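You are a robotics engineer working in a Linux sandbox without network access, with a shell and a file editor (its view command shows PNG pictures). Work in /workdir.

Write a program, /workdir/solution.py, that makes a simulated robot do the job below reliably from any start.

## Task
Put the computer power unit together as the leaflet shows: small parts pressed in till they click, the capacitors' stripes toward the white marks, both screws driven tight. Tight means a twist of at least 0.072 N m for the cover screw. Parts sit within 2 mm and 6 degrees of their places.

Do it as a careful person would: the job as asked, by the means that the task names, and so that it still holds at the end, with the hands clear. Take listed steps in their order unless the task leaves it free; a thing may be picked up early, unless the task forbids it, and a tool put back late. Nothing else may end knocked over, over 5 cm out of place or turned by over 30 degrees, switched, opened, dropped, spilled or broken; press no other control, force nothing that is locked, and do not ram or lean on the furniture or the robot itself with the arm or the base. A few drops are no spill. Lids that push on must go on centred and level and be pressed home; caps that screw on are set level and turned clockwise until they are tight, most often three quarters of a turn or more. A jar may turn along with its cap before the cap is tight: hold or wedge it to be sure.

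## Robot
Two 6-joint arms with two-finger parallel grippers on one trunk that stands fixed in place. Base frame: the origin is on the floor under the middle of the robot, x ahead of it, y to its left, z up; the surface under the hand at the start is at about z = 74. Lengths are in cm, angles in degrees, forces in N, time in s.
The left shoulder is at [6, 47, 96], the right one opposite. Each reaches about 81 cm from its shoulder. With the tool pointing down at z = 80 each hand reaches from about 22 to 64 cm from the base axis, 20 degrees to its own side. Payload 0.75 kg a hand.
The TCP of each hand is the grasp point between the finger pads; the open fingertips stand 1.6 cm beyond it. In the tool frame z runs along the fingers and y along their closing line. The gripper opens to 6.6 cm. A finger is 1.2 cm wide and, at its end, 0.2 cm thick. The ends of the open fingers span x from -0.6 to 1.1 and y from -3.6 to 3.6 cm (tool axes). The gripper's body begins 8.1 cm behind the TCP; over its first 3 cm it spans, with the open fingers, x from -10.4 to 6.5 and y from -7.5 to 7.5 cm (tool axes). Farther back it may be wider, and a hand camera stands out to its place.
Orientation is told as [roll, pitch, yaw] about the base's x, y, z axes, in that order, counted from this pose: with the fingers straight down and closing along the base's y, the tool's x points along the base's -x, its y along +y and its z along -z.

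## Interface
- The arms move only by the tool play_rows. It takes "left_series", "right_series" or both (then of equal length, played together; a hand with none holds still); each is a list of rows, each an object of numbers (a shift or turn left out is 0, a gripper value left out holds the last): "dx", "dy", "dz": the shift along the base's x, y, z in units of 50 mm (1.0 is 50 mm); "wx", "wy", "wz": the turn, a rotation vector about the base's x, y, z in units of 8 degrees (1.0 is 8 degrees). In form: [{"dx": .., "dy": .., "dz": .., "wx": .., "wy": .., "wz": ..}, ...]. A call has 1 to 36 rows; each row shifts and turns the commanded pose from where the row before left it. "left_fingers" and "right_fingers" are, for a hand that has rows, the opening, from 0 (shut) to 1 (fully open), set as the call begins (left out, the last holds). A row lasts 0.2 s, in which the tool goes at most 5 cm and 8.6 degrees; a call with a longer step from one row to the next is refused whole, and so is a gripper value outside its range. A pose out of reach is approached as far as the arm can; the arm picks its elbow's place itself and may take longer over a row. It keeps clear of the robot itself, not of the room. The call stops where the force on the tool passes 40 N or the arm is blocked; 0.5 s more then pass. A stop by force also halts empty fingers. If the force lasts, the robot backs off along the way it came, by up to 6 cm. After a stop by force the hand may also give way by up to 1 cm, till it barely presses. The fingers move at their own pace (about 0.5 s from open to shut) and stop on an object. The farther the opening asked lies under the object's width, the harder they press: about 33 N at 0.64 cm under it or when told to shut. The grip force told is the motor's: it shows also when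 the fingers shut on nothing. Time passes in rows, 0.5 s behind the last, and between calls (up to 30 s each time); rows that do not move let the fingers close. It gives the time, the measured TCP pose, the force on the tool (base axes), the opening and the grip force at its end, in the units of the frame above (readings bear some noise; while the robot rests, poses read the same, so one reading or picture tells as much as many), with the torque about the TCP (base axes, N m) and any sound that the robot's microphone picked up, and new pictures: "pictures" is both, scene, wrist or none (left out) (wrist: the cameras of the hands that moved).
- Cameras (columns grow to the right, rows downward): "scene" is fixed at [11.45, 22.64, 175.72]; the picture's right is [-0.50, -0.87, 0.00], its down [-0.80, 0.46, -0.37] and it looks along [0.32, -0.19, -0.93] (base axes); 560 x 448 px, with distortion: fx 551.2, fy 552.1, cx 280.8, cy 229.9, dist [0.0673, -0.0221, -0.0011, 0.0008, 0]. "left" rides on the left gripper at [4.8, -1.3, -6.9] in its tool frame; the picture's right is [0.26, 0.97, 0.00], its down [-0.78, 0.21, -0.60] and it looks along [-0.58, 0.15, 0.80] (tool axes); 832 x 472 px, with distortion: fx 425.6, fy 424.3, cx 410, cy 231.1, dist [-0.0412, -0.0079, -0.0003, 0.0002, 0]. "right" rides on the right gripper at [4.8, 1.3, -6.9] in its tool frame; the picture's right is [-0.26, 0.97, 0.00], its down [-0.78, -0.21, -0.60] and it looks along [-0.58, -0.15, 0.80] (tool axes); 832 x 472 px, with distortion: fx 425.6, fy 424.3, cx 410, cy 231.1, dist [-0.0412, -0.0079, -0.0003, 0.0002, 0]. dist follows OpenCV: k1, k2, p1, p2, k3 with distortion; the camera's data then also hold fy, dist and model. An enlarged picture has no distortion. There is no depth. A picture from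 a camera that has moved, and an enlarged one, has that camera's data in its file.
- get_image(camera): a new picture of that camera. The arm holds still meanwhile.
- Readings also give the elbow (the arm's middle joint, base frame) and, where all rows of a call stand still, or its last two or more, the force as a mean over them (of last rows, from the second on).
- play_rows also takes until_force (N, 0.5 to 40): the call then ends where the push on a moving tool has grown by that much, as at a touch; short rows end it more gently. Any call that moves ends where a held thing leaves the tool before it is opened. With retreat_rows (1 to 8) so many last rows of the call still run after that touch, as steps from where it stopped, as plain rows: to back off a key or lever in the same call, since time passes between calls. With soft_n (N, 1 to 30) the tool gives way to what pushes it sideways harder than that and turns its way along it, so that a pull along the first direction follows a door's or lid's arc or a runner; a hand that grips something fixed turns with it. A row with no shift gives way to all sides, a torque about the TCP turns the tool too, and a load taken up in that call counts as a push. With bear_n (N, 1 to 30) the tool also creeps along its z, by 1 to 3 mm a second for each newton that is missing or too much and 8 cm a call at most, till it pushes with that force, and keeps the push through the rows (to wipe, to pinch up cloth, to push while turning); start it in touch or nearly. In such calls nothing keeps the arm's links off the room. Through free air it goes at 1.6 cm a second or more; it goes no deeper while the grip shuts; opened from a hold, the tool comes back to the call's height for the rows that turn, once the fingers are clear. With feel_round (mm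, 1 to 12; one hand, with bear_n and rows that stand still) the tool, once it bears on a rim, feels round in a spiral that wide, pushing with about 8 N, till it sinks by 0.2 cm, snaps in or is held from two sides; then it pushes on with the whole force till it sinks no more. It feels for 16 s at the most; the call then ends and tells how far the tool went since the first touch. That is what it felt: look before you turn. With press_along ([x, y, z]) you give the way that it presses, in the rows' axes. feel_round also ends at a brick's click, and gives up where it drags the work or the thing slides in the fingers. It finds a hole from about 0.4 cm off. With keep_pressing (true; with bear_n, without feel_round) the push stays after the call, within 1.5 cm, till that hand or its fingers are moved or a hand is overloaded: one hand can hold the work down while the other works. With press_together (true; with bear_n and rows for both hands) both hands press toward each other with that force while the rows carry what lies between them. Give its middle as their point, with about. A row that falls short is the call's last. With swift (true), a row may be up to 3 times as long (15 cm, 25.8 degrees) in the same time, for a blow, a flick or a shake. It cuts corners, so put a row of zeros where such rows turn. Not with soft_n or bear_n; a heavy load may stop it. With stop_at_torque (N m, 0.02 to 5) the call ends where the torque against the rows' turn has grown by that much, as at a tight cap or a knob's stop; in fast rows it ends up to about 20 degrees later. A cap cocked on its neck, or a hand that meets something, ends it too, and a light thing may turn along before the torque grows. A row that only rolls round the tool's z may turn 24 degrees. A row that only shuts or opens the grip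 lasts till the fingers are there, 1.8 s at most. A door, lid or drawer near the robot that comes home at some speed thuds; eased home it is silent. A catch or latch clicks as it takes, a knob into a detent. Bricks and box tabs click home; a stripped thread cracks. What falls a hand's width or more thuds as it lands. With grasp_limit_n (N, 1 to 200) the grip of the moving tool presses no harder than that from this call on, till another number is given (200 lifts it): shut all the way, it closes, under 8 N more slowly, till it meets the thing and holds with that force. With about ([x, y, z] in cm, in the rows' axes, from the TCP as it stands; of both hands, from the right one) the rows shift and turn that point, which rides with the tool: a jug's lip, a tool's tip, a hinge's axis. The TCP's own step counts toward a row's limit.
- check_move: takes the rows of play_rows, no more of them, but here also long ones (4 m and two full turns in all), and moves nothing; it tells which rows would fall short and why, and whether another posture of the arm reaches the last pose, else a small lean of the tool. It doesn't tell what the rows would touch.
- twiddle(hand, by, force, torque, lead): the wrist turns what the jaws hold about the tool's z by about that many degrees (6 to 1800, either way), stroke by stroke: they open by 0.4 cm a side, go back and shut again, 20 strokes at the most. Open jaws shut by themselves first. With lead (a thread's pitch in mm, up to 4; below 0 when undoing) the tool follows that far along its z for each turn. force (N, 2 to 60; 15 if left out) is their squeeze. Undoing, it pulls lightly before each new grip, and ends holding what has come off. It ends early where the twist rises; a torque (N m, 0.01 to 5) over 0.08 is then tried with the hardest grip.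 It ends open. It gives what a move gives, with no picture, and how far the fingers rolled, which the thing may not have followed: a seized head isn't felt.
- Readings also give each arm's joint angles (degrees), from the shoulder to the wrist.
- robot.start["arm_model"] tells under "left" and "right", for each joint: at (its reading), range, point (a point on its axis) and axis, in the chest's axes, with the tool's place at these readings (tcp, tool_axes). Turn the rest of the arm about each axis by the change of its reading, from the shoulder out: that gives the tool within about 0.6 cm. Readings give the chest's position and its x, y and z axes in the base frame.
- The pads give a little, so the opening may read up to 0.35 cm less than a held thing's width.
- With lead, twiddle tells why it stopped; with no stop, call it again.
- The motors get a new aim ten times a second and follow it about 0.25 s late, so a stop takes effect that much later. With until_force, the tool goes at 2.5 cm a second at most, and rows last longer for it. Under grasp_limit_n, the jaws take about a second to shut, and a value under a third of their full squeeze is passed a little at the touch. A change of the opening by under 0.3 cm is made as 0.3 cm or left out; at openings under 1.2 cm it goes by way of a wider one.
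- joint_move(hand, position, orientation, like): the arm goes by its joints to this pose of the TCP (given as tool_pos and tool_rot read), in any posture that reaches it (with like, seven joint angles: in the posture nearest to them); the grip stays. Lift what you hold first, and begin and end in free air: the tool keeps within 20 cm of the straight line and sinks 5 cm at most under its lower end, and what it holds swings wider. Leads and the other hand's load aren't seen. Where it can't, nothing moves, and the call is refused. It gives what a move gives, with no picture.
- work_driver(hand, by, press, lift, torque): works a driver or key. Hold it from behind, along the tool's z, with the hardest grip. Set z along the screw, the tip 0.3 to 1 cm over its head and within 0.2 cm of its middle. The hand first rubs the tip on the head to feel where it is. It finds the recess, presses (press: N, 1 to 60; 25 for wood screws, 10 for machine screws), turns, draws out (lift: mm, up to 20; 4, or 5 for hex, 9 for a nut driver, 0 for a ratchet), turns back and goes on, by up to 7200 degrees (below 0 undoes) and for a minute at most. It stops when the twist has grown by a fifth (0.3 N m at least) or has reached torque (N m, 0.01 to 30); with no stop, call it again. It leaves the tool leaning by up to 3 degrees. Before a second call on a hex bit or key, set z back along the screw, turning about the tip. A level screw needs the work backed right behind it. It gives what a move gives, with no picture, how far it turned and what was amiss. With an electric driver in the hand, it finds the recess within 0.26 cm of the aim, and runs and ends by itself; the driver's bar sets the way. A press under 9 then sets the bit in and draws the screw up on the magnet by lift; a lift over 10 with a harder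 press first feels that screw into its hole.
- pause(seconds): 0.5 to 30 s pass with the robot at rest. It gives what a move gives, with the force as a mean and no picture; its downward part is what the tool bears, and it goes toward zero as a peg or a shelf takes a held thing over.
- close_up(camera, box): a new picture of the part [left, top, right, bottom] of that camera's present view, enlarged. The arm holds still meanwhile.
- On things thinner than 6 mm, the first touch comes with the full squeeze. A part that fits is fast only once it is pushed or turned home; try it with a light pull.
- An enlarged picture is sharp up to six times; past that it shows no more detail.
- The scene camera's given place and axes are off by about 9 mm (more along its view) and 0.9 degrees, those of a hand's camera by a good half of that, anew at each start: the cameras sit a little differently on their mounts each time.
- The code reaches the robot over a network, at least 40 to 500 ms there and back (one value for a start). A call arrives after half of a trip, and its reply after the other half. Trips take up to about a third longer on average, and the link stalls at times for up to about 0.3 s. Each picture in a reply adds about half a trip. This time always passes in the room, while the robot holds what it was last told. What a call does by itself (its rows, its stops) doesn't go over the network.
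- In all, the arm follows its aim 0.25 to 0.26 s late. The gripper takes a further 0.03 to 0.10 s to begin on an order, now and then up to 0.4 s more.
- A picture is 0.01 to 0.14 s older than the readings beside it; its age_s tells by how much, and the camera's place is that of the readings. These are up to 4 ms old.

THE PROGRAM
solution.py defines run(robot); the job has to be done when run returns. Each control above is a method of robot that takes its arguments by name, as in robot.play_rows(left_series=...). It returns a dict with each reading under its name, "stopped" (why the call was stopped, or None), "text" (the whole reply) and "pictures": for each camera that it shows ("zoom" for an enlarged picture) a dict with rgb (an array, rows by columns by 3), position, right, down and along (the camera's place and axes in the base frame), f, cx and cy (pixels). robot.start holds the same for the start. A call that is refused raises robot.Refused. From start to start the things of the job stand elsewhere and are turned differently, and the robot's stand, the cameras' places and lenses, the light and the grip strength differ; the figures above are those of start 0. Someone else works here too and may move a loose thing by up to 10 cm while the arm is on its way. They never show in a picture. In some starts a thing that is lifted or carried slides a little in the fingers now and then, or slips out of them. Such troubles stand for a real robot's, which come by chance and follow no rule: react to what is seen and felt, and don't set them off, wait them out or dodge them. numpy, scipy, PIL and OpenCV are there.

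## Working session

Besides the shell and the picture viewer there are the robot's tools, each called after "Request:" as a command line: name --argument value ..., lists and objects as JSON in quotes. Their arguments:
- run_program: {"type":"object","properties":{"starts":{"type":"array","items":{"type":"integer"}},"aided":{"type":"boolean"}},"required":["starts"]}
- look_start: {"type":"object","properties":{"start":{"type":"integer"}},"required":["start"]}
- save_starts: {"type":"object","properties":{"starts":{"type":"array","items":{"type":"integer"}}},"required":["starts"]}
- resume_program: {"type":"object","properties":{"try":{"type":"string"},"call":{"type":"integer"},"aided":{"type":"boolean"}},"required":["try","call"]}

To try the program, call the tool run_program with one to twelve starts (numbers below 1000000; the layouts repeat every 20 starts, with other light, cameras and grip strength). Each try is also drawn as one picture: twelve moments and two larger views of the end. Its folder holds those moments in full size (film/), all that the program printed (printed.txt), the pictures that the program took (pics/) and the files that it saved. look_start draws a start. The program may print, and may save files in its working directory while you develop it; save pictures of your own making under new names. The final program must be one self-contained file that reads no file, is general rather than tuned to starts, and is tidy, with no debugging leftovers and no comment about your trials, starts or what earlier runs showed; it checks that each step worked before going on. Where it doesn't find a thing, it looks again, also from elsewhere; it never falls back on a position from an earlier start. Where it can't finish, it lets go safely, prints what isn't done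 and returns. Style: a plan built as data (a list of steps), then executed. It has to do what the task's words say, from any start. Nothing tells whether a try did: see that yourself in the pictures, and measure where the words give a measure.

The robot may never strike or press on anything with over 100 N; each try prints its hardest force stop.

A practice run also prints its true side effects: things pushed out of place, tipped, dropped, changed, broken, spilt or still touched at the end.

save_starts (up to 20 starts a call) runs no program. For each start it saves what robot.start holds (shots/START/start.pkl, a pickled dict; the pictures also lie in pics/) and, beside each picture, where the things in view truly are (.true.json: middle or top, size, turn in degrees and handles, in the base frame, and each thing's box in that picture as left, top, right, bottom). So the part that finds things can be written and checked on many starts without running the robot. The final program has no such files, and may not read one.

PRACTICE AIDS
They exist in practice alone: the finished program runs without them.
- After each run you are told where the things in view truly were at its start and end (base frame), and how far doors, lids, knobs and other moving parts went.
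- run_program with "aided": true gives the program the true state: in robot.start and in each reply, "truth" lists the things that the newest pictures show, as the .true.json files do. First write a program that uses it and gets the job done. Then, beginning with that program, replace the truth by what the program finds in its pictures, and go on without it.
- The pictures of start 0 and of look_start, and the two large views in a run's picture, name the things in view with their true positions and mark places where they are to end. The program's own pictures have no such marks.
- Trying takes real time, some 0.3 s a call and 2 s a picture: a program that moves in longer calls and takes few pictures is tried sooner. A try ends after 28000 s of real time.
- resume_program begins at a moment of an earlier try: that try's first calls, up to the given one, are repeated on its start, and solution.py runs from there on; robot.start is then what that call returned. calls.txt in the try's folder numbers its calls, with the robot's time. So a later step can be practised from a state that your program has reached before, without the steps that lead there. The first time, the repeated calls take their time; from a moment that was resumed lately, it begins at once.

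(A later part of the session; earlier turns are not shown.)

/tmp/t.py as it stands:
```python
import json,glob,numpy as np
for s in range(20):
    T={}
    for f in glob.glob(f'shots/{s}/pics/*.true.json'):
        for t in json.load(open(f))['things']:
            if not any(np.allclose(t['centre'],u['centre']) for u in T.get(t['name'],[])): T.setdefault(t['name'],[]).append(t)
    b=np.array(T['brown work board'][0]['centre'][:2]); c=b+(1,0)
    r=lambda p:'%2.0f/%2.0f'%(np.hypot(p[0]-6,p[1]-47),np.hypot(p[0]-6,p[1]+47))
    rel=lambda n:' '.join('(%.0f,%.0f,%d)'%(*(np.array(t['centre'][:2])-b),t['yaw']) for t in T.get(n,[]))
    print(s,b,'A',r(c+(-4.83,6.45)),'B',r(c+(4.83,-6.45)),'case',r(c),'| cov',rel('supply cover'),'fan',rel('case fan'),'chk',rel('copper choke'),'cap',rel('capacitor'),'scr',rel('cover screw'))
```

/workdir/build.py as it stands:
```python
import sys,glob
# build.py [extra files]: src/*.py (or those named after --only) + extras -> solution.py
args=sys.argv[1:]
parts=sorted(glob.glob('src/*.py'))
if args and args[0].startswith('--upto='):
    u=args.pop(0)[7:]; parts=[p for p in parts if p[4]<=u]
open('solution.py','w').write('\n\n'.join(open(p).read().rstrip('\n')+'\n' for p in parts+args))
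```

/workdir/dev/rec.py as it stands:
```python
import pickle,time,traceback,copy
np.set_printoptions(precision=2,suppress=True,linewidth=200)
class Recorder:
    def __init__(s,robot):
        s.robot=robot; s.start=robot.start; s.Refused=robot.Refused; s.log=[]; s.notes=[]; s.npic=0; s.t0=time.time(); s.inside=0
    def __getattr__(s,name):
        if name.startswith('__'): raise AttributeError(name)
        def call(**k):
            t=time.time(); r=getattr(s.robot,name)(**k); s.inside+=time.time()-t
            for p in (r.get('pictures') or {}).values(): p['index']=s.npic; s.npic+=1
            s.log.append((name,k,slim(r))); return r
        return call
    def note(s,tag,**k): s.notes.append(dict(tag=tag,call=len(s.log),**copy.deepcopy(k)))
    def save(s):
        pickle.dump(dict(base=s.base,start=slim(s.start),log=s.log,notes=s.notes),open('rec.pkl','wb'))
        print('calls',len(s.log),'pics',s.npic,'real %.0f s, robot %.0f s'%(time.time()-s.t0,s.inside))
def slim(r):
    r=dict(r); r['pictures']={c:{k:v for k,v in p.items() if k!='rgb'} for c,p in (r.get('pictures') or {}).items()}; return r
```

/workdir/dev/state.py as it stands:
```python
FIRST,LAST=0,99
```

```bash
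cd /workdir && cat src/k_handling.py
```

```text
# ---------------------------------------------------------------- handling

# A part rides on parent at one of the seats. Its foot gets there by way of the gates, which are shifts from the seat.
# It is held up at the height rim if it misses its way in, and sinks below the height inside if it finds it.
# It is let go at the height drop, and pressed with up to force, at its top if by the fingertips.
Fitting = namedtuple('Fitting', 'parent seats rim inside gates drop force top snaps', defaults=((), 0.0, 0, None, False))
CARD_HOLDER = Fitting('world', [HELD_READY['card'][0]], rim=1.6, inside=0.9, drop=0.2)
# Where the way in is felt for: along the camera's line of sight, which is least sure, and across it.
PROBES = 0.16 * np.array([(0, 0), (0, 0), (1, 0), (-1, 0), (0, 1), (0, -1), (2, 0), (-2, 0), (1, 1), (-1, -1), (1, -1), (-1, 1)])


def gates_of(fitting):
    return np.array([*fitting.gates, (0, 0, fitting.rim + 0.45)])


class Hold:
    """A part in a hand, from taking it up to letting it go."""

    def __init__(self, scene, arm, name, grasp):
        self.scene, self.arm, self.name, self.grasp = scene, arm, name, grasp
        self.rest, self.pinch = scene.pose_of(name), carry(inverse(grasp.tool), grasp.point)

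    def in_hand(self):
        return self.scene.beliefs[self.name].mean

    def tool_for(self, place, shift=(0, 0, 0)):
        """The pose of the hand that brings the part to a place."""
        return shifted(place, shift) @ inverse(self.in_hand())

    def as_held(self):
        """The grasp as it has turned out."""
        return self.grasp._replace(tool=inverse(self.in_hand()), span=self.arm.gape())

    def grips(self):
        """Whether the fingers stand as far apart as they do round the part."""
        return max(self.grasp.width - 0.45, 0.08) < self.arm.opening < self.grasp.span + 0.25

    def doubt(self, in_hand, scale):
        """How far the part may have slid between the fingers, mostly up or down, and turned about where they pinch it."""
        to_origin, slide = lever(in_hand[:3, 3] - self.pinch), np.r_[0.09 * self.arm.tool()[2, :3] * (1, 0, 1), 0, 0, 0]
        return scale**2 * to_origin @ (spread_of(0.02, 0.03, 0.02, 0.7, 3.0, 0.7) + np.outer(slide, slide)) @ to_origin.T

    def widest_opening(self, tool):
        """How far the fingers can open round the part without touching what stands next to it."""
        terrain, least = self.scene.terrain(self.arm), min(self.grasp.span + 2 * LEAST_PLAY, FULL_OPENING)
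        for opening in np.arange(roomy_opening(self.grasp), least, -0.2):
            outline = hand_outline(opening)
            if terrain.clearance(tool[None], outline - np.outer(outline[:, 3] == 0, (0, 0, 0.16, 0)), 1)[0] > 0:
                return opening
        return least

    def see(self, around=(), wide=False, shift=0.7):
        """Look at the part together with what lies around its goal, allowing that it has shifted so much in the hand."""
        scene, arm, name = self.scene, self.arm, self.name
        if not self.grips():
            raise Trouble(f'the {name} has slipped')
        scene.loosen(name, self.doubt(self.in_hand(), shift))
        return scene.look(arm, np.vstack([scene.outline_of(name, 0.5), *around]), wide, name).support(name)[0]

    def pick(self):
        """Take the part and lift it clear of its place."""
        scene, arm, name, grasp, pinch = self.scene, self.arm, self.name, self.grasp, self.pinch

        def goal(height):
            return shifted(scene.pose_of(name) @ grasp.tool, height * Z)

        opening = self.widest_opening(goal(0))
        travel(scene, arm, goal(3.5), opening)
        see_resting(scene, arm, name)
        glide(arm, goal(1.4))
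        trim(arm, goal(1.1), pinch, 0.15, 0.45)
        see_resting(scene, arm, name, False)
        trim(arm, goal(-tip_error(arm, goal(0), pinch)[2]), pinch, 0.08)
        trim(arm, goal(0), pinch, 0.1, 0.12)
        arm.set_opening(0.0, 5)
        if not self.grips():
            arm.set_opening(opening, 4)
            glide(arm, goal(3.5))
            scene.lose_track(name)
            raise Trouble(f'the fingers did not close on the {name}')
        before = inverse(arm.tool()) @ scene.pose_of(name)
        squared = 1.0 if arm.opening < grasp.width + 0.15 else 0.4
        rotation = turn(squared * np.degrees(np.cross(before[:3, :3] @ grasp.axis, Y))) @ before[:3, :3]
        in_hand = pose(carry(before, grasp.point) * (1, 0, 1) - rotation @ grasp.point, rotation)
        doubt = self.doubt(in_hand, 0.7) + spread_of(0.05, 0, 0.05, 0, 0, 0)
        scene.beliefs[name] = Belief(name, arm.side, in_hand, doubt * (1 + 4 * (grasp.span - grasp.width))**2)
        scene.hold = self
        if not glide(arm, shifted(arm.tool(), 3.0 * Z)):
            raise Trouble(f'the {name} does not come up')
        self.see()

    def let_go(self, parent):
        """Open the fingers where the part now rests, and raise them clear of it."""
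        self.scene.put(self.name, parent, self.scene.pose_of(self.name), (0.1, 0.1, 0.1, 2, 2, 2))
        self.scene.hold = None
        self.arm.set_opening(self.widest_opening(self.arm.tool()), 4)
        glide(self.arm, shifted(self.arm.tool(), 3.0 * Z))

    def set_down(self, place):
        """Rest the part on the bench."""
        scene, arm, name, pinch = self.scene, self.arm, self.name, self.pinch
        travel(scene, arm, self.tool_for(place, 2.0 * Z))
        self.see(wide=True)
        glide(arm, self.tool_for(place, 0.7 * Z))
        trim(arm, self.tool_for(place, 0.5 * Z), pinch, 0.3, 0.3)
        inch(arm, tip_error(arm, self.tool_for(place, -0.15 * Z), pinch) * (0, 0, 1, 1, 1, 1), pinch, True, 4, touching=True)
        self.let_go('world')
        scene.put(name, 'world', shifted(place, (scene.pose_of(name) - place)[:3, 3] * (1, 1, 0)), resting_doubt(kind_of(name)))
        see_resting(scene, arm, name)

    def has_slid(self, place):
        """Whether the part sits so askew in the fingers that the hand has no room to bring it to a place."""
        slide = gap(self.grasp.tool @ pose(self.pinch), self.as_held().tool @ pose(self.pinch))
        if norm(slide[:3]) < 0.25 and norm(slide[3:]) < 6:
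            return False
        return np.isinf(grasp_costs(self.arm, self.scene.terrain(self.arm), place[None], [self.as_held()], 1.0)[0, 0])

    def insert(self, seat, fitting):
        """Take the part through its gates, feel for its way in, press it and let go."""
        scene, arm, name = self.scene, self.arm, self.name

        def place():
            return scene.pose_of(fitting.parent) @ seat

        def goal(shift):
            return self.tool_for(place(), shift)

        def look(wide=False, shift=0.7):
            around = [scene.outline_of(name, 1.5, place())]
            if self.see(around, wide, shift) < 0.5 and self.see(around, True, 3.0) < 0.5:
                raise Trouble(f'the {name} has turned in the fingers')
            return gap(place(), scene.pose_of(name))[:3]

        def foot():
            return self.in_hand()[:3, 3]

        gates, aim, inside = gates_of(fitting), np.zeros(3), fitting.inside
        travel(scene, arm, goal(gates[0] + 1.5 * Z))
        look(True)
        ray = unit(scene.pose_of(name)[:3, 3] - (arm.tool() @ arm.mount)[:3, 3])
        for probe in np.c_[PROBES, np.zeros(len(PROBES))] @ turn(heading(ray) * Z).T:
            if self.has_slid(shifted(place(), fitting.drop * Z)):
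                raise Trouble(f'the {name} has slid in the fingers')
            for gate in gates + aim + probe:
                glide(arm, goal(gate))
                trim(arm, goal(gate), foot(), 0.15)
                look()
                trim(arm, goal(gate), foot(), 0.05, 0.25)
            if fitting.rim - fitting.drop > 2:
                glide(arm, goal((fitting.drop + 0.7) * Z), 0.3)
                trim(arm, goal((fitting.drop + 0.5) * Z), foot(), 0.1, 0.3)
            touch_down(arm, goal((fitting.drop - 0.25) * Z), foot())
            miss = look()
            if arm.clicked or (norm((miss - aim)[:2]) < 0.35 and miss[2] < inside):
                press(arm, self.pinch, fitting.force * (not fitting.drop))
                if arm.clicked or not fitting.snaps or look(shift=3.0)[2] < inside:
                    break
            elif abs(miss[2] - fitting.rim) < 0.45:
                # The part stands on the rim. What its height is seen wrong by tells the error along the line of sight.
                aim = np.clip((miss[2] - fitting.rim) * np.r_[ray[:2] * ray[2] / (ray[2]**2 + 0.04), 1], -0.35, 0.35)
                inside = max(inside, miss[2] - (fitting.rim - fitting.inside) / 2 - 0.04)
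            gates, inside = gates[-1:], max(inside, min(inside + 0.03, fitting.inside + 0.15))
            glide(arm, shifted(arm.tool(), max(gates[0, 2] + aim[2] - miss[2], 0.5) * Z))
        else:
            raise Trouble(f'the {name} does not go in')
        self.let_go(fitting.parent)
        scene.put(name, fitting.parent, place(), (0.1, 0.1, 0.1 + 0.15 * fitting.drop, 1, 1, 1))

    def put_aside(self):
        """Put the part on a free spot where it is easily taken again, or note that it has slipped out."""
        scene, arm, name = self.scene, self.arm, self.name
        arm.set_opening(0.0)
        if arm.opening < 0.08:
            scene.forget(name)
            scene.hold = None
            return
        self.grasp = self.as_held()._replace(width=arm.gape())
        if name == 'card' and is_upright(self.rest):
            self.insert(CARD_HOLDER.seats[0], CARD_HOLDER)
            return
        places = staging_places(kind_of(name), scene.terrain(arm), self.rest)
        costs = np.min([grasp_costs(arm, scene.terrain(arm), pose(height * Z) @ places, [self.grasp], 3.0)[:, 0] + 10 * height
                        for height in (0.4, 0.8, 1.3)], 0)
        costs += 0.03 * np.linalg.norm(places[:, :3, 3] - arm.tool()[:3, 3], axis=1)
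        best = np.argsort(costs)[:24]
        costs = costs[best] + np.minimum(handiness(scene, name, places[best]), 10)
        if np.isinf(costs.min(initial=np.inf)):
            raise Trouble(f'there is no place to put the {name} down')
        self.set_down(places[best[np.argmin(costs)]])


def push_home(scene, name, spot, force):
    """Press on a spot of a part with shut fingertips; returns the arm that did."""
    place, parent = scene.beliefs[name].mean, scene.beliefs[name].parent
    arms, tools = list(scene.arms.values()), poses_with(FINGERTIP, carry(scene.pose_of(name), spot) + 0.3 * Z)
    leans = np.degrees(np.arccos(-tools[:, 2, 2]))
    costs = [stance_costs(arm, scene.terrain(arm), tools, 0.0, 3.0) + (leans / 25)**2 for arm in arms]
    side, best = np.unravel_index(np.argmin(costs), np.shape(costs))
    if np.isinf(costs[side][best]):
        raise Trouble(f'no fingertip reaches the top of the {name}')

    def goal(height):
        top = carry(scene.pose_of(name), spot)
        top[2] = max(top[2], carry(scene.pose_of(parent) @ place, spot)[2])
        return poses_with(FINGERTIP, top + height * Z)[best]

    arm = arms[side]
    travel(scene, arm, goal(2.0), 2.5)
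    see_resting(scene, arm, name)
    arm.set_opening(0.0)
    glide(arm, goal(0.9))
    trim(arm, goal(0.7), FINGERTIP, 0.12, 0.3)
    touch_down(arm, goal(-0.7), FINGERTIP)
    press(arm, FINGERTIP, force)
    glide(arm, goal(3.0))
    arm.set_opening(3.0)
    return arm


def free_seats(scene, name, fitting):
    """The seats that no other part of the kind has taken."""
    taken = [belief.mean for other, belief in scene.beliefs.items()
             if other != name and kind_of(other) == kind_of(name) and belief.parent == fitting.parent]
    return np.array([seat for seat in fitting.seats if all(norm((seat - place)[:2, 3]) > 1 for place in taken)])


def sits_right(scene, arm, name, fitting):
    """Whether a hand that is over a part sees it in one of its seats."""
    scene.loosen(name, NUDGED)
    seen = scene.look(arm, scene.outline_of(name, 2.0), True, name).support(name)[0] > 0.4
    misses = [gap(seat, scene.beliefs[name].mean) for seat in fitting.seats]
    return seen and any(norm(miss[:2]) < 0.2 and miss[2] < 0.35 and norm(miss[3:5]) < 5 and abs(miss[5]) < 8 for miss in misses)


def persist(scene, attempt, *arguments):
    """Repeat an attempt till it tells that it is done; after a setback, empty the hand and start over."""
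    setbacks = []
    for count in range(20):
        try:
            if scene.hold and count:
                scene.hold.put_aside()
            if attempt(scene, *arguments):
                return
        except Trouble as trouble:
            print(f'Setback: {trouble}.')
            setbacks.append(str(trouble))
            if setbacks.count(str(trouble)) > 3:
                raise
    raise Trouble('it takes too many moves')


def hands_empty(scene):
    return scene.hold is None


def take_up(scene, name, move):
    hold = Hold(scene, move.arm, name, move.grasp)
    with shunning(move.arm, hold.rest @ move.grasp.tool):
        hold.pick()
    return hold


@contextlib.contextmanager
def shunning(arm, tool):
    """If what is done here goes wrong, other poses of the hand are preferred from now on."""
    try:
        yield
    except Trouble:
        arm.failed_poses.append(tool)
        raise


def free_up(scene, names):
    """Take up a part that would be hard to get at once the unit is shut; tells whether none is left that can be."""
    for name in names:
        if name not in scene.beliefs:
            find(scene, name)
        if handiness(scene, name, [scene.pose_of(name)])[0] > CRAMPED:
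            find(scene, name)
            move = plan_fetch(scene, name)
            if move:
                take_up(scene, name, move)
                return False
    return True


def install(scene, name, fitting):
    """Move a part to its seat, or to the bench where one grasp cannot do it; tells whether it is seated."""
    find(scene, name)
    if kind_of(name) in ('fan', 'capacitor'):
        examine(scene, name)
    goals = pose(fitting.drop * Z) @ scene.pose_of(fitting.parent) @ free_seats(scene, name, fitting)
    move = plan_move(scene, name, goals, gates_of(fitting)[0][2] + 1.5 - fitting.drop)
    if not move:
        move = plan_fetch(scene, name)
        if not move:
            raise Trouble(f'no hand can take the {name}')
        take_up(scene, name, move)
        return False
    seat = inverse(scene.pose_of(fitting.parent)) @ shifted(move.target, -fitting.drop * Z)
    hold, arm = take_up(scene, name, move), move.arm
    for other in scene.arms.values():
        other.clicked = False
    with shunning(arm, move.target @ move.grasp.tool):
        if not move.final:
            hold.set_down(move.target)
            return False
        hold.insert(seat, fitting)
    if fitting.top and not arm.clicked:
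        arm = push_home(scene, name, fitting.top, fitting.force)
    if fitting.snaps and not arm.clicked:
        raise Trouble(f'the {name} has not clicked')
    if not fitting.snaps and not sits_right(scene, arm, name, fitting):
        raise Trouble(f'the {name} does not sit right')
    scene.put(name, fitting.parent, scene.pose_of(fitting.parent) @ seat, (0.05, 0.05, 0.03, *[2 / MESHES[kind_of(name)].radius] * 3))
    return True
```

```bash
cd /workdir && cat src/l_screws.py src/m_plan.py
```

```text
# ---------------------------------------------------------------- screws
# The fingertips run a screw down, which takes many turns; the driver then tightens it. Both work
# in clockwise strokes about the screw's axis, with the hand leaning where the screw is far away.

HEADINGS = np.arange(0, 360, 5)
SPINS = np.array([pose(rotation=turn(angle * Z)) for angle in HEADINGS])
COVER_TOP, SHANK, HEAD_TOP, PITCH, FREE_RUN = 7.76, 1.18, 1.56, 0.07, 2300
TUBE_MOUTH, HANDLE_HEIGHT, HANDLE_WIDTH, DRIVER_LEAN = 7.54, 16.3, 3.3, 55
DRIVING_FORCE, TIGHT_TWIST = 10, 0.25
Stroke = namedtuple('Stroke', 'cost first span')


def about(centre, angle, hold):
    """The tool pose that a hold has on an upright axis through centre, at a heading."""
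    return pose(centre, turn(angle * Z)) @ hold


def heading_costs(arm, terrain, centre, hold, opening):
    """How awkward a hold is at each of the headings."""
    tools = pose(centre) @ SPINS @ hold
    joints, cost = arm.joints_for(tools), stance_costs(arm, terrain, tools, opening, 1.0)
    with np.errstate(invalid='ignore'):
        jump = np.abs(joints - np.roll(joints, 1, 0)).max(1)
        return np.where(jump < 20, cost + (jump / 12)**2, np.inf)


def best_stroke(costs, spans, haste):
    """The stroke that best weighs an easy way and an easy start against a long span."""
    strokes = []
    for span in spans:
        total = np.mean([np.roll(costs, k) for k in range(span // 5 + 1)], 0) + 1.5 * costs + haste / span
        strokes.append(Stroke(total.min(), HEADINGS[np.argmin(total)], span))
    return min(strokes)


def swing(arm, centre, hold, start, end, point=None, force=0.0):
    """Turn a hold about an upright axis from one heading to another, bearing down with a point of the hand if told."""
    angles = np.linspace(start, end, int(abs(end - start) / 6) + 2)[1:]
    path = arm.joints_for(np.array([about(centre, angle, hold) for angle in angles]))
    return arm.follow(path, force > 0, np.array([bearing(arm, point, force, joints) for joints in path]) if force else None)


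def hole_of(scene, name):
    """The cover's hole that a screw stands in, in the cover's axes."""
    return np.sign(scene.beliefs[name].mean[0, 3] * SCREW_HOLE[0]) * np.array([*SCREW_HOLE, 0])


def reckon_screw(scene, name, turned):
    """Believe a screw to stand in its hole, as deep as that many degrees have taken it."""
    height = COVER_TOP - SHANK + max(FREE_RUN - turned, 0) / 360 * PITCH
    scene.put(name, 'cover', scene.pose_of('cover') @ pose(hole_of(scene, name) + height * Z), (0.03, 0.03, 0.05, 0.5, 0.5, 0.5))


def finger_hold(lean):
    """The tool pose for pinching a head on the z axis with the fingertips on z = 0, and the point that pinches."""
    rotation, pinch = tool_rotation(0, lean), FINGERTIP + lean / 70 * X
    rise = (0.5 - abs(lean) / 70) * abs(math.sin(math.radians(lean)))
    return pose(rise * Z - rotation @ pinch, rotation), pinch


def run_down(scene, name):
    """Turn a screw in with the fingertips till it is finger-tight; they slip on it from then on."""
    def centre(height):
        return carry(scene.pose_of('cover'), hole_of(scene, name) + (COVER_TOP + height) * Z)

    def offer(arm, terrain, lean):
        stroke = best_stroke(heading_costs(arm, terrain, centre(0.5), finger_hold(lean)[0], 2.2), range(50, 171, 20), 300)
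        return stroke.cost + (lean / 30)**2, stroke, arm, lean

    terrains = [(arm, scene.terrain(arm, [name])) for arm in scene.arms.values()]
    offers = [offer(arm, terrain, lean) for arm, terrain in terrains for lean in (0, 15, -15, 25, -25, 35, -35)]
    cost, (_, first, span), arm, lean = min(offers, key=lambda entry: entry[0])
    if np.isinf(cost):
        raise Trouble(f'no hand can turn the {name}')
    (hold, pinch), turned, misses = finger_hold(lean), 0.0, 0
    travel(scene, arm, about(centre(2.5), first, hold), 2.2)
    while turned < 1.15 * FREE_RUN:
        reckon_screw(scene, name, turned)
        scene.look(arm, scene.outline_of(name, 1.0), not turned)
        trim(arm, about(centre(0.3), first, hold), pinch, 0.08, 0.25)
        lower(arm, about(centre(-0.2), first, hold), pinch, 2)
        arm.set_opening(0.0, 4)
        gained = 0.0
        if 0.6 < arm.opening < 1.0:
            swing(arm, centre(-0.05), hold, first, first - span, pinch, 2.0)
            gained = span + tip_error(arm, about(centre(0), first - span, hold), pinch)[5]
        arm.set_opening(2.2, 3)
        swing(arm, centre(0.6), hold, first - gained, first)
        turned, misses = turned + max(gained - 5, 0), 0 if gained > 20 else misses + 1
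        if misses > 5:
            raise Trouble(f'the fingers get no grip on the {name}')
    glide(arm, about(centre(3.0), first, hold))
    reckon_screw(scene, name, turned)
    return True


class Driver(Hold):
    """The screwdriver, held aslant in the right hand. The left hand's camera watches its tip."""

    def __init__(self, scene, angle):
        """Take the driver from its tube, at a heading that is a given one to within quarter turns, or at any."""
        arm, handle = scene.arms['right'], HANDLE_HEIGHT * Z
        scene.loosen('driver', spread_of(0.2, 0.2, 0.05, 1.5, 1.5, 0))
        if go_and_see(scene, [arm], carry(scene.pose_of('driver'), handle), 24, [Z - Y, Z - X]):
            scene.look(arm, scene.outline_of('driver', 2.0), True, 'driver')
        hold, place = pose(handle, tool_rotation(0, DRIVER_LEAN)) @ pose(-0.2 * X), scene.pose_of('driver')
        costs = heading_costs(arm, scene.terrain(arm), place[:3, 3], hold, 5.0)
        if angle is not None:
            costs += (wrapped(4 * (HEADINGS - angle)) / 8)**2
        self.helper, self.taken_at = scene.arms['left'], HEADINGS[np.argmin(costs)]
        tool = about((0, 0, 0), self.taken_at - heading(place[:3, 0]), hold)
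        super().__init__(scene, arm, 'driver', Grasp(tool, handle, tool[:3, 1], HANDLE_WIDTH, HANDLE_WIDTH, 0))
        self.pick()

    def tip(self):
        return self.in_hand()[:3, 3]

    def hold(self):
        """The tool pose that stands the driver upright on the origin."""
        up = self.in_hand()[:3, 2]
        across = unit(Y - up * up[1])
        rotation = np.array([np.cross(across, up), across, up])
        return pose(-rotation @ self.tip(), rotation)

    def look(self, target, shift, wide=False):
        """Look at the tip and a target under it, allowing that the driver has shifted so much in the hand."""
        scene, arm = self.scene, self.arm
        arm.crept(arm.read, scene.robot.pause(seconds=0.5))
        if not self.grips():
            raise Trouble('the driver has slipped')
        scene.loosen('driver', self.doubt(self.in_hand(), shift) + spread_of(0.03, 0.03, 0.03, 0.1, 0.1, 0.1))
        around = np.vstack([target + corners(*[(-1.5, 1.5)] * 3), scene.pose_of('driver')[:3, 3] + 3 * Z])
        if scene.look(self.helper, around, wide, 'driver').support('driver')[0] < 0.45:
            raise Trouble('the driver has turned in the fingers')

    def watch(self, target):
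        """Bring the helper's camera to see the tip over a target from two sides in turn."""
        scene, helper = self.scene, self.helper
        slants = [turn(angle * Z) @ X + rise * Z for angle in range(45, 200, 22) for rise in (0.7, 1.2)]
        choices = sorted((choice for distance in (28, 38) for choice in viewpoints(scene, helper, target, distance, slants)),
                         key=lambda choice: choice[0])
        ways = [unit((tool @ helper.mount)[:3, 3] - target) for _, _, tool in choices]
        pairs = [(choices[j][0] + choices[k][0] + 40 * max(ways[j] @ ways[k] - 0.8, 0), k, j)
                 for j, k in itertools.combinations(range(len(choices)), 2)]
        scene.loosen('driver', spread_of(0.2, 0.2, 0.2, 0.5, 0.5, 0.1))
        for shift, k in zip((0.7, 0.0), min(pairs, default=())[1:]):
            carry_to(scene, helper, choices[k][2], FULL_OPENING)
            self.look(target, shift, True)

    def seat(self, head, angle):
        """Lower the tip into the recess of the head that head() locates, and press on it."""
        def goal(height):
            return about(head() + height * Z, angle, self.hold())

        for _ in range(6):
            for height in (0.35, 0.15):
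                trim(self.arm, goal(height), self.tip(), 0.07, 0.2)
                self.look(head(), 0.03)
            lower(self.arm, goal(-0.45), self.tip())
            self.look(head(), 0.1)
            miss = self.scene.pose_of('driver')[:3, 3] - head()
            if norm(miss[:2]) < 0.15 and miss[2] < 0.05:
                self.arm.follow([self.arm.joints] * 3, True, np.array([bearing(self.arm, self.tip(), DRIVING_FORCE)] * 3))
                self.look(head(), 0.3)
                return
            glide(self.arm, goal(0.8))
            self.look(head(), 0.15)
        raise Trouble('the driver does not find the recess')

    def twists(self, centre, first, span, force):
        """Turn clockwise in small steps, as far as the arm reaches; yields each heading and the twist read there."""
        hold = self.hold()
        for angle in range(first - 5, first - span - 1, -5):
            if not self.arm.joints_for(about(centre, angle, hold))[2] > UPPER_ARM_BEND + 8:
                return
            swing(self.arm, centre, hold, angle + 5, angle, self.tip(), force)
            yield angle, self.arm.reply['right_moment'][2]

    def stroke(self, head):
        """Drive a screw by one stroke; returns whether it came tight, and how far the hand turned.

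        The joints' friction shows in the twist, so the stroke is first made in free air.
        """
        scene, arm = self.scene, self.arm
        costs = heading_costs(arm, scene.terrain(arm), head() + 0.5 * Z, self.hold(), HANDLE_WIDTH)
        cost, first, span = best_stroke(costs, range(30, 131, 10), 400)
        if np.isinf(cost):
            raise Trouble('the driver does not reach the screw')
        travel(scene, arm, about(head() + 1.5 * Z, first, self.hold()))
        idle = dict(self.twists(head() + 1.5 * Z, first, span, 0.0))
        swing(arm, head() + 1.5 * Z, self.hold(), min(idle, default=first), first)
        self.watch(head())
        self.seat(head, first)
        park(scene, self.helper)
        tight, angle, before = False, first, 0.0
        for angle, twist in self.twists(head() - 0.3 * Z, first, first - min(idle, default=first), DRIVING_FORCE):
            twist -= max(idle[angle], np.median(list(idle.values())))
            tight, before = min(twist, before + 0.1) > TIGHT_TWIST, twist
            if tight:
                break
        swing(arm, head() - 0.3 * Z, self.hold(), angle, angle + 10, self.tip(), 3.0)
        self.draw_out(angle + 10)
        return tight, first - angle

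    def draw_out(self, angle):
        """Lift the bit out of the recess. One that has jammed is rocked under a light pull."""
        arm, start = self.arm, self.scene.pose_of('driver')[:3, 3]
        for count in range(16):
            arm.ease()
            goal = about(start + 0.8 * Z + 0.1 * count * turn(110 * count * Z) @ X, angle, self.hold())
            arm.follow(straight(arm, arm.tool(), goal, 0.3), True)
            if self.scene.pose_of('driver')[2, 3] > start[2] + 0.5:
                glide(arm, shifted(arm.tool(), 1.2 * Z))
                return
        raise Trouble('the bit does not come out of the screw')

    def put_aside(self):
        """Stand the driver in its tube, turned as it was."""
        scene, arm, stand = self.scene, self.arm, np.array([*DRIVER_STAND, 0])

        def goal(height):
            return about(stand + height * Z, self.taken_at, self.hold())

        travel(scene, arm, goal(TUBE_MOUTH + 1.5))
        self.watch(stand + TUBE_MOUTH * Z)
        for _ in range(4):
            trim(arm, goal(TUBE_MOUTH + 0.6), self.tip(), 0.1)
            lower(arm, goal(TUBE_MOUTH - 0.9), self.tip())
            self.look(stand + TUBE_MOUTH * Z, 0.1)
            miss = scene.pose_of('driver')[:3, 3] - stand
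            if norm(miss[:2]) < 0.6 and miss[2] < TUBE_MOUTH - 0.4:
                break
            glide(arm, goal(TUBE_MOUTH + 1.0))
            self.look(stand + TUBE_MOUTH * Z, 0.3)
        else:
            raise Trouble('the driver does not find its tube')
        park(scene, self.helper)
        glide(arm, goal(0.7))
        lower(arm, goal(-0.1), self.tip())
        self.let_go('world')
        glide(arm, shifted(arm.tool(), 4.0 * Z))


def tighten(scene, name):
    """Drive a screw till its twist rises.

    The bit takes the cross only every quarter turn. Where a stroke is shorter than that, the driver
    is taken anew, so that the next stroke goes on where the last one ended.
    """
    angle = None

    def attempt(scene):
        nonlocal angle
        driver = scene.hold or Driver(scene, angle)
        for _ in range(4):
            tight, span = driver.stroke(lambda: carry(scene.pose_of(name), HEAD_TOP * Z))
            if tight or span < 100:
                break
        angle = driver.taken_at + span - 10
        return tight

    persist(scene, attempt)
# ---------------------------------------------------------------- the plan


def spun(position, count):
    """Seats at one position, turned in so many even steps."""
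    return [pose(position, turn(360 * k / count * Z)) for k in range(count)]


SCREWS = ['screw 1', 'screw 2']
SCREW_SEATS = [seat for sign in (1, -1) for seat in spun((sign * SCREW_HOLE[0], sign * SCREW_HOLE[1], COVER_TOP - 0.72), 24)]
SCREW_FITTING = Fitting('cover', SCREW_SEATS, rim=0.78, inside=0.22, drop=0.2)
BOARD_GATES = [(0, -0.5, 8.6), (0, -0.5, 6.2), (0, 0.1, 4.8), (0, 0.1, 2.5)]

PLAN = [
    ('look the bench over', get_bearings),
    ('have the screws within reach', persist, free_up, SCREWS),
    ('set the supply board on its pegs', persist, install, 'board',
     Fitting('case', spun(BOARD_SEAT, 1), rim=0.95, inside=0.5, gates=BOARD_GATES, force=15)),
    ('press in the fuse', persist, install, 'fuse',
     Fitting('board', spun((*FUSE_CLIPS, 1.07), 1), rim=0.52, inside=0.36, force=42, top=(0, 0, 0.31), snaps=True)),
    ('press in the choke', persist, install, 'choke',
     Fitting('board', spun((*CHOKE_SOCKET, 0.08), 2), rim=0.55, inside=0.25, force=54, top=(0, 0, 3.31), snaps=True)),
    ('press in the control card', persist, install, 'card',
     Fitting('board', spun((*CARD_SLOT, 0.15), 1), rim=0.56, inside=0.36, force=42, top=(0, 0, 4.63), snaps=True)),
    ('press in the first capacitor', persist, install, 'capacitor 1',
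     Fitting('board', spun((*RINGS[1], 0.08), 1), rim=0.42, inside=0.3, force=42, top=(0, 0, 4.0), snaps=True)),
    ('press in the second capacitor', persist, install, 'capacitor 2',
     Fitting('board', spun((*RINGS[0], 0.08), 1), rim=0.42, inside=0.3, force=42, top=(0, 0, 4.0), snaps=True)),
    ('slide in the fan', persist, install, 'fan',
     Fitting('case', spun((*FAN_SLOT, 0.25), 1), rim=4.8, inside=2.2, gates=[(0, 0.45, 8.7)], drop=1.6, force=20, top=(0, 0, 8.02))),
    ('have the screws within reach still', persist, free_up, SCREWS),
    ('put on the cover', persist, install, 'cover',
     Fitting('case', spun(COVER_SEAT, 2), rim=0.8, inside=0.6, gates=[(0, 0, 8.3)], force=10)),
    ('set the first screw in its hole', persist, install, 'screw 1', SCREW_FITTING),
    ('run the first screw down', persist, run_down, 'screw 1'),
    ('set the second screw in its hole', persist, install, 'screw 2', SCREW_FITTING),
    ('run the second screw down', persist, run_down, 'screw 2'),
    ('drive the first screw tight', tighten, 'screw 1'),
    ('drive the second screw tight', tighten, 'screw 2'),
    ('put the driver back', persist, hands_empty),
]


def leave(scene):
    """Get the hands empty and clear of the work."""
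    for step, argument in [(persist, hands_empty)] + [(park, arm) for arm in scene.arms.values()]:
        try:
            step(scene, argument)
        except (Trouble, scene.robot.Refused) as trouble:
            print(f'The hands are not clear: {trouble}.')


def carry_out(scene, steps):
    for number, (title, step, *arguments) in enumerate(steps):
        try:
            step(scene, *arguments)
        except (Trouble, scene.robot.Refused) as trouble:
            print(f'Could not {title}: {trouble}.')
            print('Not done:', '; '.join(step[0] for step in steps[number:]) + '.')
            break
        print(f'Done: {title}.')
    leave(scene)


def run(robot):
    carry_out(Scene(robot), PLAN)
```

```bash
cd /workdir && cat dev/t.py | head -120; ls runs/043_start32 | head -30; tail -40 runs/043_start32/trace.txt | cut -c1-220
```

```text
exec(open('/workdir/dev/off.py').read())
exec(open('/workdir/dev/rec.py').read()); exec(open('/workdir/dev/hooks.py').read())
def scene_at(run,name):
    R=loadrec(run); n=[n for n in R['notes'] if n['tag']=='snap' and n['name']==name][-1]
    rep=[r for c,k,r in R['log'][:n['call']] if 'left_tool_pos' in r][-1]
    return restore(Fake({'start':rep}),n['state'])
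class Frozen(Scene):
    def __init__(s,note):
        s.P=note['poses']; s.arms={k:None for k in SIDES}; s.hold=None
        s.beliefs={n:Belief(n,p,inverse(s.P[p])@s.P[n],spread_of(.1,.1,.1,2,2,2)) for n,p in note['parents'].items()}
    def pose_of(s,n): return s.P[n] if n in SIDES else Scene.pose_of(s,n)
def view_of(R,note,k=0): return View(picof(R,note['pics'][k]),note['side'],note['mount'],finger_bodies(note['side'],note['gape'],True))
def crop(v,poses,p,r=3.0,size=200):
    px=v.project(poses,np.array([p],float))[0]; d=norm(v.camera(poses)[:3,3]-p); h=max(int(r*v.f/d),4)
    M=np.float32([[size/2/h,0,size/2-px[0]*size/2/h],[0,size/2/h,size/2-px[1]*size/2/h]]); return cv2.warpAffine(v.rgb,M,(size,size),flags=cv2.INTER_CUBIC)
def all_pics(R): return [q for n,k,r in R['log'] for q in r['pictures'].values()]
def zooms_after(R,note):
    """enlarged pictures taken right after a look, from the same place"""
    out=[]; 
    for n,k,r in R['log'][note['call']:]:
        if n!='close_up': break
        out.append(View(picof(R,r['pictures']['zoom']),note['side'],note['mount'],finger_bodies(note['side'],note['gape'],True)))
    return out
def short(T): return '(%.2f %.2f %.2f|%.0f %.0f %.0f)'%(*T[:3,3],*turn_vector(T))
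def zoomin(R,n,name,at=(0,0,0.4),size=(400,300),k=-1,scale=1.0,dots=True):
    f=refit(R,n).draw()
    for d in f.drawings: d.match(f.poses,4*d.view.zoom); d.pull(f.poses,f.names,0.8)
    v=f.views[k]; im=overlay(f.drawings[k],f.poses) if dots else v.rgb
    px=v.project(f.poses,carry(f.poses[name],np.array([at],float)))[0]
    M=np.float32([[scale,0,size[0]/2-px[0]*scale],[0,scale,size[1]/2-px[1]*scale]]); return cv2.warpAffine(im,M,size,flags=cv2.INTER_AREA)
def note_of(R,pic): return [n for n in looks(R) if pic in n['pics']][-1]
calls.txt
film
film.png
pics
printed.txt
rec.pkl
solution.py
trace.txt
  [1480 t2724] turned 2473
  [1481 t2724] look rz reg 0.87/558 pic 355
  [1485 t2730] trim left [ 0.07  0.03  0.03  0.34 -1.23 -0.1 ]
  [1486 t2732] lower left [ 0.05 -0.03 -0.2   0.25 -1.02 -0.7 ] F [-17.9 -11.9   0.5]
  [1490 t2745] turned 2577
  [1491 t2745] look rz reg 0.86/560 pic 356
  [1495 t2751] trim left [ 0.03  0.01 -0.11  0.18 -0.88  0.3 ]
  [1496 t2752] lower left [-0.03 -0.08 -0.21 -0.11 -0.38 -0.77] F [8.2 5.7 5.6]
  [1498 t2757] PLAY right False: stopped in row 13 (right hand): the held thing left the tool; the commanded pose is now the measured one
  [1500 t2762] turned 2642
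  [1501 t2762] look rz reg 0.85/543 pic 357
  [1504 t2766] trim left [-0.02  0.05  0.09  0.29 -0.12  0.09]
  [1505 t2768] lower left [-0.23 -0.05 -0.2  -0.21  0.09 -0.42] F [-11.3  -8.7   3.8]
  [1510 t2783] turned 2747
SNAP s14 call 1510
Done: run the second screw down.
  [1513 t2789] travel right (-8.55 -40.07 28.80|116 -134 -29) q [  5   3  92  13  97 -76] cpu 0.1
  [1515 t2789] look rwz reg 0.81/999 driver 0.82/284 (-9.87 -30.96 -0.07|1 2 0) pic 359
  [1516 t2795] travel right (-8.91 -31.38 20.04|-154 13 84) q [  16   37   73   23  123 -151] cpu 0.1
  [1518 t2795] look rwz reg 0.00/0 driver 0.81/354 (-9.80 -30.97 -0.06|0 2 0) pic 361
  [1520 t2799] trim left [-0.03 -0.   -0.27  0.27  0.03 -0.34]
  [1521 t2799] look rz reg 0.00/0 driver 0.81/174 (-9.80 -30.98 -0.06|0 2 0) pic 362
  [1523 t2802] trim left [ 0.   -0.02  0.07  0.41 -0.25 -0.15]
  [1525 t2805] trim left [ 0.04  0.02 -0.11  1.1  -1.47 -0.15]
  [1528 t2810] look rz reg 0.00/0 driver 0.74/191 (-9.72 -31.00 2.53|0 2 1) ray [-0.47  0.16 -0.87] pic 363
  [1528 t2810] picked driver opening 3.03
  [1528 t2810] stroke Stroke(cost=np.float64(5.879351441135728), first=np.int64(95), span=90)
Setback: the right hand finds no clear way.
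Setback: the right hand finds no clear way.
Setback: the right hand finds no clear way.
Setback: the right hand finds no clear way.
Could not drive the first screw tight: the right hand finds no clear way.
Not done: drive the first screw tight; drive the second screw tight; put the driver back.
Setback: the right hand finds no clear way.
Setback: the right hand finds no clear way.
Setback: the right hand finds no clear way.
Setback: the right hand finds no clear way.
The hands are not clear: the right hand finds no clear way.
The hands are not clear: the right hand finds no clear way.
calls 1528 pics 364 real 3352 s, robot 2516 s
```

```bash
cd /workdir && cat dev/full.py; cat dev/mk.py
```

```text
def short(T): return '(%.2f %.2f %.2f|%.0f %.0f %.0f)'%(*T[:3,3],*turn_vector(T))
import builtins
TRACE=[]
def print(*a,**k):
    t=' '.join(map(str,a)); TRACE.append(t)
    if not t.startswith(('  [','SNAP','Done','Not done')) and TRACE.count(t)==1: builtins.print(t[:1500 if 'Traceback' in t else 90],flush=True)
def trace(robot):
    G=globals()
    def say(*a): print('  [%d t%.0f]'%(len(robot.log)+robot.base,next((r['time'] for n,k,r in reversed(robot.log) if 'time' in r),0)),*a,flush=True)
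    def wrap(owner,name,tell):
        old=owner[name] if isinstance(owner,dict) else getattr(owner,name)
        def new(*a,**k):
            t=time.process_time(); r=old(*a,**k); m=tell(r,time.process_time()-t,*a,**k)
            if m: say(m)
            return r
        owner.__setitem__(name,new) if isinstance(owner,dict) else setattr(owner,name,new)
    def look(fit,t,S,arm,around=None,wide=True,focus=None):
        s='look %s%s reg %.2f/%d'%(arm.side[0],'w'*wide+'z'*(around is not None),*fit.support('world',*fit.riders('case')))
        if focus: s+=' %s %.2f/%d %s'%(focus,*fit.support(focus),short(inverse(S.pose_of('case'))@S.pose_of(focus)))
        if focus and S.hold and S.hold.name==focus: s+=' ray %s'%unit(S.pose_of(focus)[:3,3]-(arm.tool()@arm.mount)[:3,3])
        return s+' pic %s'%fit.views[-1].index
    wrap(Scene,'look',look)
    wrap(Scene,'forget',lambda r,t,S,n:'FORGET '+n)
    wrap(G,'spot_part',lambda r,t,S,a,v,n:r and 'spotted %s %s'%(n,short(S.pose_of(n))))
    wrap(G,'plan_move',lambda m,t,S,n,*a:m and 'PLAN %s %s lean %.0f>%.0f w%.1f final %s to %s cpu %.0f'%(n,m.arm.side,*[math.degrees(math.acos(min(1,-(p@m.grasp.tool)[2,2]))) for p in (S.pose_of(n),m.target)],m.grasp.width,m.final,short(m.target),t))
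    wrap(G,'trim',lambda r,t,a,g,p,*x:'trim left %s'%tip_error(a,g,p))
    wrap(G,'lower',lambda r,t,a,g,p,*x:'lower left %s F %s'%(tip_error(a,g,p),a.force))
    wrap(G,'press',lambda r,t,a,p,m:'pressed clicked %d'%a.clicked)
    wrap(G,'touch_down',lambda r,t,a,g,p:'touch left %s F %s'%(tip_error(a,g,p),a.force))
    wrap(Motors,'ease',lambda r,t,a:'ease at %s F %s'%(a.tool()[:3,3],a.force))
    wrap(Hold,'pick',lambda r,t,H:'picked %s opening %.2f'%(H.name,H.arm.opening))
    wrap(G,'plan_fetch',lambda m,t,S,n:m and 'FETCH %s %s %s w%.1f span %.1f'%(n,m.arm.side,short(S.pose_of(n)@m.grasp.tool),m.grasp.width,m.grasp.span))
    wrap(G,'travel',lambda r,t,S,a,g,o=None:'travel %s %s q %s cpu %.1f'%(a.side,short(a.tool()),np.round(a.joints).astype(int),t))
    wrap(G,'examine',lambda r,t,S,n:'examined %s %s'%(n,short(S.pose_of(n))))
    wrap(G,'sits_right',lambda r,t,S,a,n,f:'sits_right %s %s'%(r,short(S.beliefs[n].mean)))
    wrap(G,'best_stroke',lambda r,t,*a:len(a[1])>8 and 'stroke %s'%(r,))
    wrap(G,'reckon_screw',lambda r,t,S,n,turned:'turned %.0f'%turned)
    wrap(Motors,'play',lambda r,t,a,*x,**k:(not r or 'heard' in a.reply['text']) and 'PLAY %s %s: %s'%(a.side,r,' | '.join(l for l in a.reply['text'].split('\n') if any(w in l for w in ('heard','stop','reach')))[:200]))
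    tw=Driver.twists
    def twists(D,c,first,span,force):
        got=[]
        try:
            for x in tw(D,c,first,span,force): got.append(x[1]); yield x
        finally: say('twists from',first,'F',force,np.array(got))
    Driver.twists=twists
    wrap(Driver,'stroke',lambda r,t,*a:'STROKE %s'%(r,))
    wrap(Driver,'seat',lambda r,t,D,head,angle:'seated %s'%(D.scene.pose_of('driver')[:3,3]-head()))
def run(robot):
    robot=Recorder(robot); instrument(robot); trace(robot)
    try:
        if 'STATE' in globals(): S=restore(robot,STATE); S.last_seen=getattr(S,'last_seen',{})
        else: S=Scene(robot)
        def snapped(k,f):
            def g(S,*a): f(S,*a); snapshot(S,'s%d'%k)
            return g
        carry_out(S,[(t,snapped(k,f),*a) for k,(t,f,*a) in enumerate(PLAN) if FIRST<=k<=LAST])
    except Exception: print(traceback.format_exc()[-1500:])
    robot.save(); open('trace.txt','w').write('\n'.join(TRACE)+'\n')
"""mk.py [RUN SNAP] [last]: traced build of solution.py; with RUN and SNAP (sK) it resumes after that plan step."""
import sys,pickle,glob,base64,zlib,subprocess
a=sys.argv[1:]; text=''; first=0; x=[p for p in a if p.endswith('.py')]; a=[p for p in a if p not in x]
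if len(a)>=2:
    run,name=a[:2]; a=a[2:]
    R=pickle.load(open(sorted(glob.glob(f'/workdir/runs/{run}*'))[0]+'/rec.pkl','rb'))
    n=[n for n in R['notes'] if n['tag']=='snap' and n['name']==name][-1]
    base=R.get('base',0)+n['call']; first=int(name[1:])+1 if name[1:].isdigit() else 0
    text='import base64,zlib\nSTATE=pickle.loads(zlib.decompress(base64.b64decode(%r)))\nRecorder.base=%d\n'%(base64.b64encode(zlib.compress(pickle.dumps(n['state']))),base)
    print('resume at call',base)
open('/workdir/dev/state.py','w').write(text+'FIRST,LAST=%d,%d\n'%(first,int(a[0]) if a else 99))
subprocess.run(['python3','build.py','dev/rec.py','dev/hooks.py','dev/state.py','dev/full.py',*x],cwd='/workdir')
```

```bash
cd /workdir && export OMP_NUM_THREADS=1 OPENBLAS_NUM_THREADS=1 && cat dev/off.py dev/hooks.py dev/rec.py | head -150; sed -n '/def driver_solids/,/^def /p' src/c_models.py; sed -n '/def bench_solids/,/^def /p' src/c_models.py
```

```text
exec(open('/workdir/dev/env.py').read())
class Fake:
    def __init__(s,R): s.start=R['start']
def truth_of(R):
    T={}
    for r in [R['start']]+[l[2] for l in R['log']]:
        for t in r.get('truth') or []:
            if not any(u['centre']==t['centre'] for u in T.get(t['name'],[])): T.setdefault(t['name'],[]).append(t)
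    return T
def survey_views(R):
    """yields (scene, arm, tag, picture) in order, with readings set"""
    S=Scene(Fake(R)); notes={n['call']:n for n in R['notes']}
    for i,(name,k,r) in enumerate(R['log']):
        for a in S.arms.values():
            if name=='play_rows' and a.side+'_series' in k: a.read(r)
        if i+1 in notes:
            n=notes[i+1]; a=S.arms[n['side']]
            if n['tag']=='high': a.mount=n['mount']
            yield S,a,n['tag'],picof(R,r['pictures'][a.side])
def register(S,a,pic,R):
    own=View(pic,'base',a.reading@a.mount); p=R['start']['pictures']['scene']; sc=View(p,'base',camera_pose(p))
    v=View(pic,a.side,a.mount,finger_bodies(a.side,a.opening,True)); out=[]
    for stand in (inverse(locate_bench([own])),inverse(locate_bench([own,sc])),S.arms['left'].ends()[0]):
        a.stand=stand
        f=S.fit(a,[v]); f.search(a.side,a.belief().spread,(16,8,4)).refine(12,8,5,4); out.append((f.support()[0],stand,f))
        if out[-1][0]>0.68: break
    _,a.stand,f=max(out,key=lambda o:o[0]); return f
KIND={'supply cover':'cover','case fan':'fan','capacitor':'capacitor','copper choke':'choke','cover screw':'screw'}
def instrument(robot):
    old=Scene.adopt
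    def adopt(S,arm,fit):
        robot.note('look',side=arm.side,poses=fit.poses,before=S.poses(),mount=arm.mount,gape=arm.gape(),pics=[v.index for v in fit.views],support={n:fit.support(n) for n in fit.poses},parents={n:b.parent for n,b in S.beliefs.items()})
        old(S,arm,fit)
    Scene.adopt=adopt
    init=View.__init__
    def vinit(v,picture,*a,**k): init(v,picture,*a,**k); v.index=picture.get('index')
    View.__init__=vinit
def snapshot(S,tag):
    st=dict(beliefs={n:tuple(b) for n,b in S.beliefs.items()},extra={k:v for k,v in vars(S).items() if k not in('robot','arms','beliefs','hold')},
            hold={k:(tuple(v) if k=='grasp' else v) for k,v in vars(S.hold).items() if k not in ('scene','arm','helper')} if S.hold else None,
            arms={s:{k:v for k,v in vars(a).items() if k not in('robot','kinematics','reply')} for s,a in S.arms.items()},
            wide={s:{k:v for k,v in S.robot.start['pictures'][s].items() if k!='rgb'} for s in S.arms})
    S.robot.note('snap',name=tag,state=st); print('SNAP',tag,'call',len(S.robot.log)+S.robot.base)
def restore(robot,st):
    robot.start=dict(robot.start); robot.start['pictures']={s:dict(p,rgb=np.zeros((472,832,3),np.uint8)) for s,p in st['wide'].items()}
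    S=Scene(robot); S.beliefs={n:Belief(*b) for n,b in st['beliefs'].items()}; vars(S).update(st['extra'])
    if st.get('hold'):
        S.hold=Driver.__new__(Driver); vars(S.hold).update({k:(Grasp(*v) if k=='grasp' else v) for k,v in st['hold'].items()},scene=S,arm=S.arms['right'],helper=S.arms['left'])
    for s,a in S.arms.items():
        vars(a).update(st['arms'][s])
        if 'told_mount' not in st['arms'][s]: a.told_mount=TOLD0[s]
        a.crept(a.read,robot.start)
    return S
Recorder.base=0
TOLD0={s:np.array(m) for s,m in {'left': [[0.25665787185464833, -0.7741103248157537, -0.578688121382054, 4.804037574830012], [0.9665022860761922, 0.20572887299101522, 0.1534567099456418, -1.2480795429292542], [0.00026043144404004664, -0.5986892648373568, 0.8009813333305389, -6.905846829617829], [0.0, 0.0, 0.0, 1.0]], 'right': [[-0.25620152866852064, -0.7746355652753939, -0.5781872687273419, 4.755389290191996], [0.9666227621871533, -0.2059967606978659, -0.1523344025611542, 1.2461388001309643], [-0.0011010583957298762, -0.5979172815636428, 0.801557054786465, -6.911006496128863], [0.0, 0.0, 0.0, 1.0]]}.items()}
import pickle,time,traceback,copy
np.set_printoptions(precision=2,suppress=True,linewidth=200)
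class Recorder:
    def __init__(s,robot):
        s.robot=robot; s.start=robot.start; s.Refused=robot.Refused; s.log=[]; s.notes=[]; s.npic=0; s.t0=time.time(); s.inside=0
    def __getattr__(s,name):
        if name.startswith('__'): raise AttributeError(name)
        def call(**k):
            t=time.time(); r=getattr(s.robot,name)(**k); s.inside+=time.time()-t
            for p in (r.get('pictures') or {}).values(): p['index']=s.npic; s.npic+=1
            s.log.append((name,k,slim(r))); return r
        return call
    def note(s,tag,**k): s.notes.append(dict(tag=tag,call=len(s.log),**copy.deepcopy(k)))
    def save(s):
        pickle.dump(dict(base=s.base,start=slim(s.start),log=s.log,notes=s.notes),open('rec.pkl','wb'))
        print('calls',len(s.log),'pics',s.npic,'real %.0f s, robot %.0f s'%(time.time()-s.t0,s.inside))
def slim(r):
    r=dict(r); r['pictures']={c:{k:v for k,v in p.items() if k!='rgb'} for c,p in (r.get('pictures') or {}).items()}; return r
def driver_solids():
    solids = lathe([(0, 0), (0.12, 0), (0.28, 0.42), (0.28, 1.57)], 'black', sides=16)
    solids += lathe([(0.28, 1.56), (0.28, 10.400)], 'steel', sides=16)
    solids += lathe([(0, 10.31), (0.9, 10.31), (1.3, 10.85), (1.2, 12.76)], 'orange')
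    solids += lathe([(1.25, 12.76), (1.38, 13.27), (1.62, 15.14), (1.62, 18.84)], 'black')
    return solids + lathe([(1.64, 18.84), (1.65, 19.2), (1.56, 19.92), (0.93, 20.4), (0, 20.55)], 'orange')


def finger_solids():
def bench_solids():
    solids = box((-15, 15), (-38, 38), (-1.15, 0), 'brown')
    solids += twice(sheet_at((14.16, 14.25), (-36, 36), 0.01, 'line'))
    solids += twice(sheet_at((-13, 13), (37.15, 37.25), 0.01, 'line'))
    fence = box((7.37, 8.07), (-7.57, 7.57), (0, 0.54), 'grey')
    fence += box((-8.08, 8.08), (7.62, 8.32), (0, 0.47), 'grey')
    solids += placed(twice(fence), (1, 0, 0))
    solids += placed(twice(box((-4, 4), (2.24, 3.21), (0, 1.12), 'grey')), (6, 16.97, 0))
    for at in SPARE_RINGS:
        solids += flared_ring(at, (1.16, 1.35), (1.3, 1.43), 0.4, 'grey')
    solids += tray(SPARE_SOCKET, [(1.46, 1.07, 0), (1.47, 1.08, 0.68), (1.47, 1.08, 0.68), (1.22, 0.78, 0.22)], 'grey')
    bracket = box((4.07, 4.38), (0.52, 1.63), (0, 0.78), 'grey') + box((3.26, 4.38), (1.33, 1.63), (0, 0.78), 'grey')
    solids += placed(twice(bracket + mirrored(bracket)), (6.03, 27.99, 0))
    for at in SCREW_STANDS:
        solids += flared_ring(at, (0.22, 0.51), (0.22, 0.66), 0.64, 'grey')
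    solids += flared_ring(DRIVER_STAND, (0.59, 1.29), (0.76, 1.3), 7.54, 'grey')
    clip = twice(leaf(0.25, [(0.39, 0.52, 0), (0.39, 0.52, 1.11), (0.45, 0.55, 1.36)], 'steel'))
    stop = leaf(0.31, [(1.72, 1.82, 0), (1.72, 1.82, 1.24), (1.75, 1.85, 1.37)], 'steel')
    solids += placed(twice(placed(clip, (0, 1.3, 0)) + placed(stop, rotation=90 * Z)), (-11.49, 17, 0))
    wall = leaf(1.42, [(0.36, 0.59, 0), (0.36, 0.59, 1.88)], 'grey')
    stop = leaf(0.43, [(1.74, 1.97, 0), (1.74, 1.97, 0.75)], 'grey')
    floor = box((-0.4, 0.4), (-1.75, 1.75), (0, 0.28), 'label')
    return solids + placed(twice(wall + placed(stop, rotation=90 * Z)) + floor, (-11.51, 26.51, 0))


def case_solids():
```

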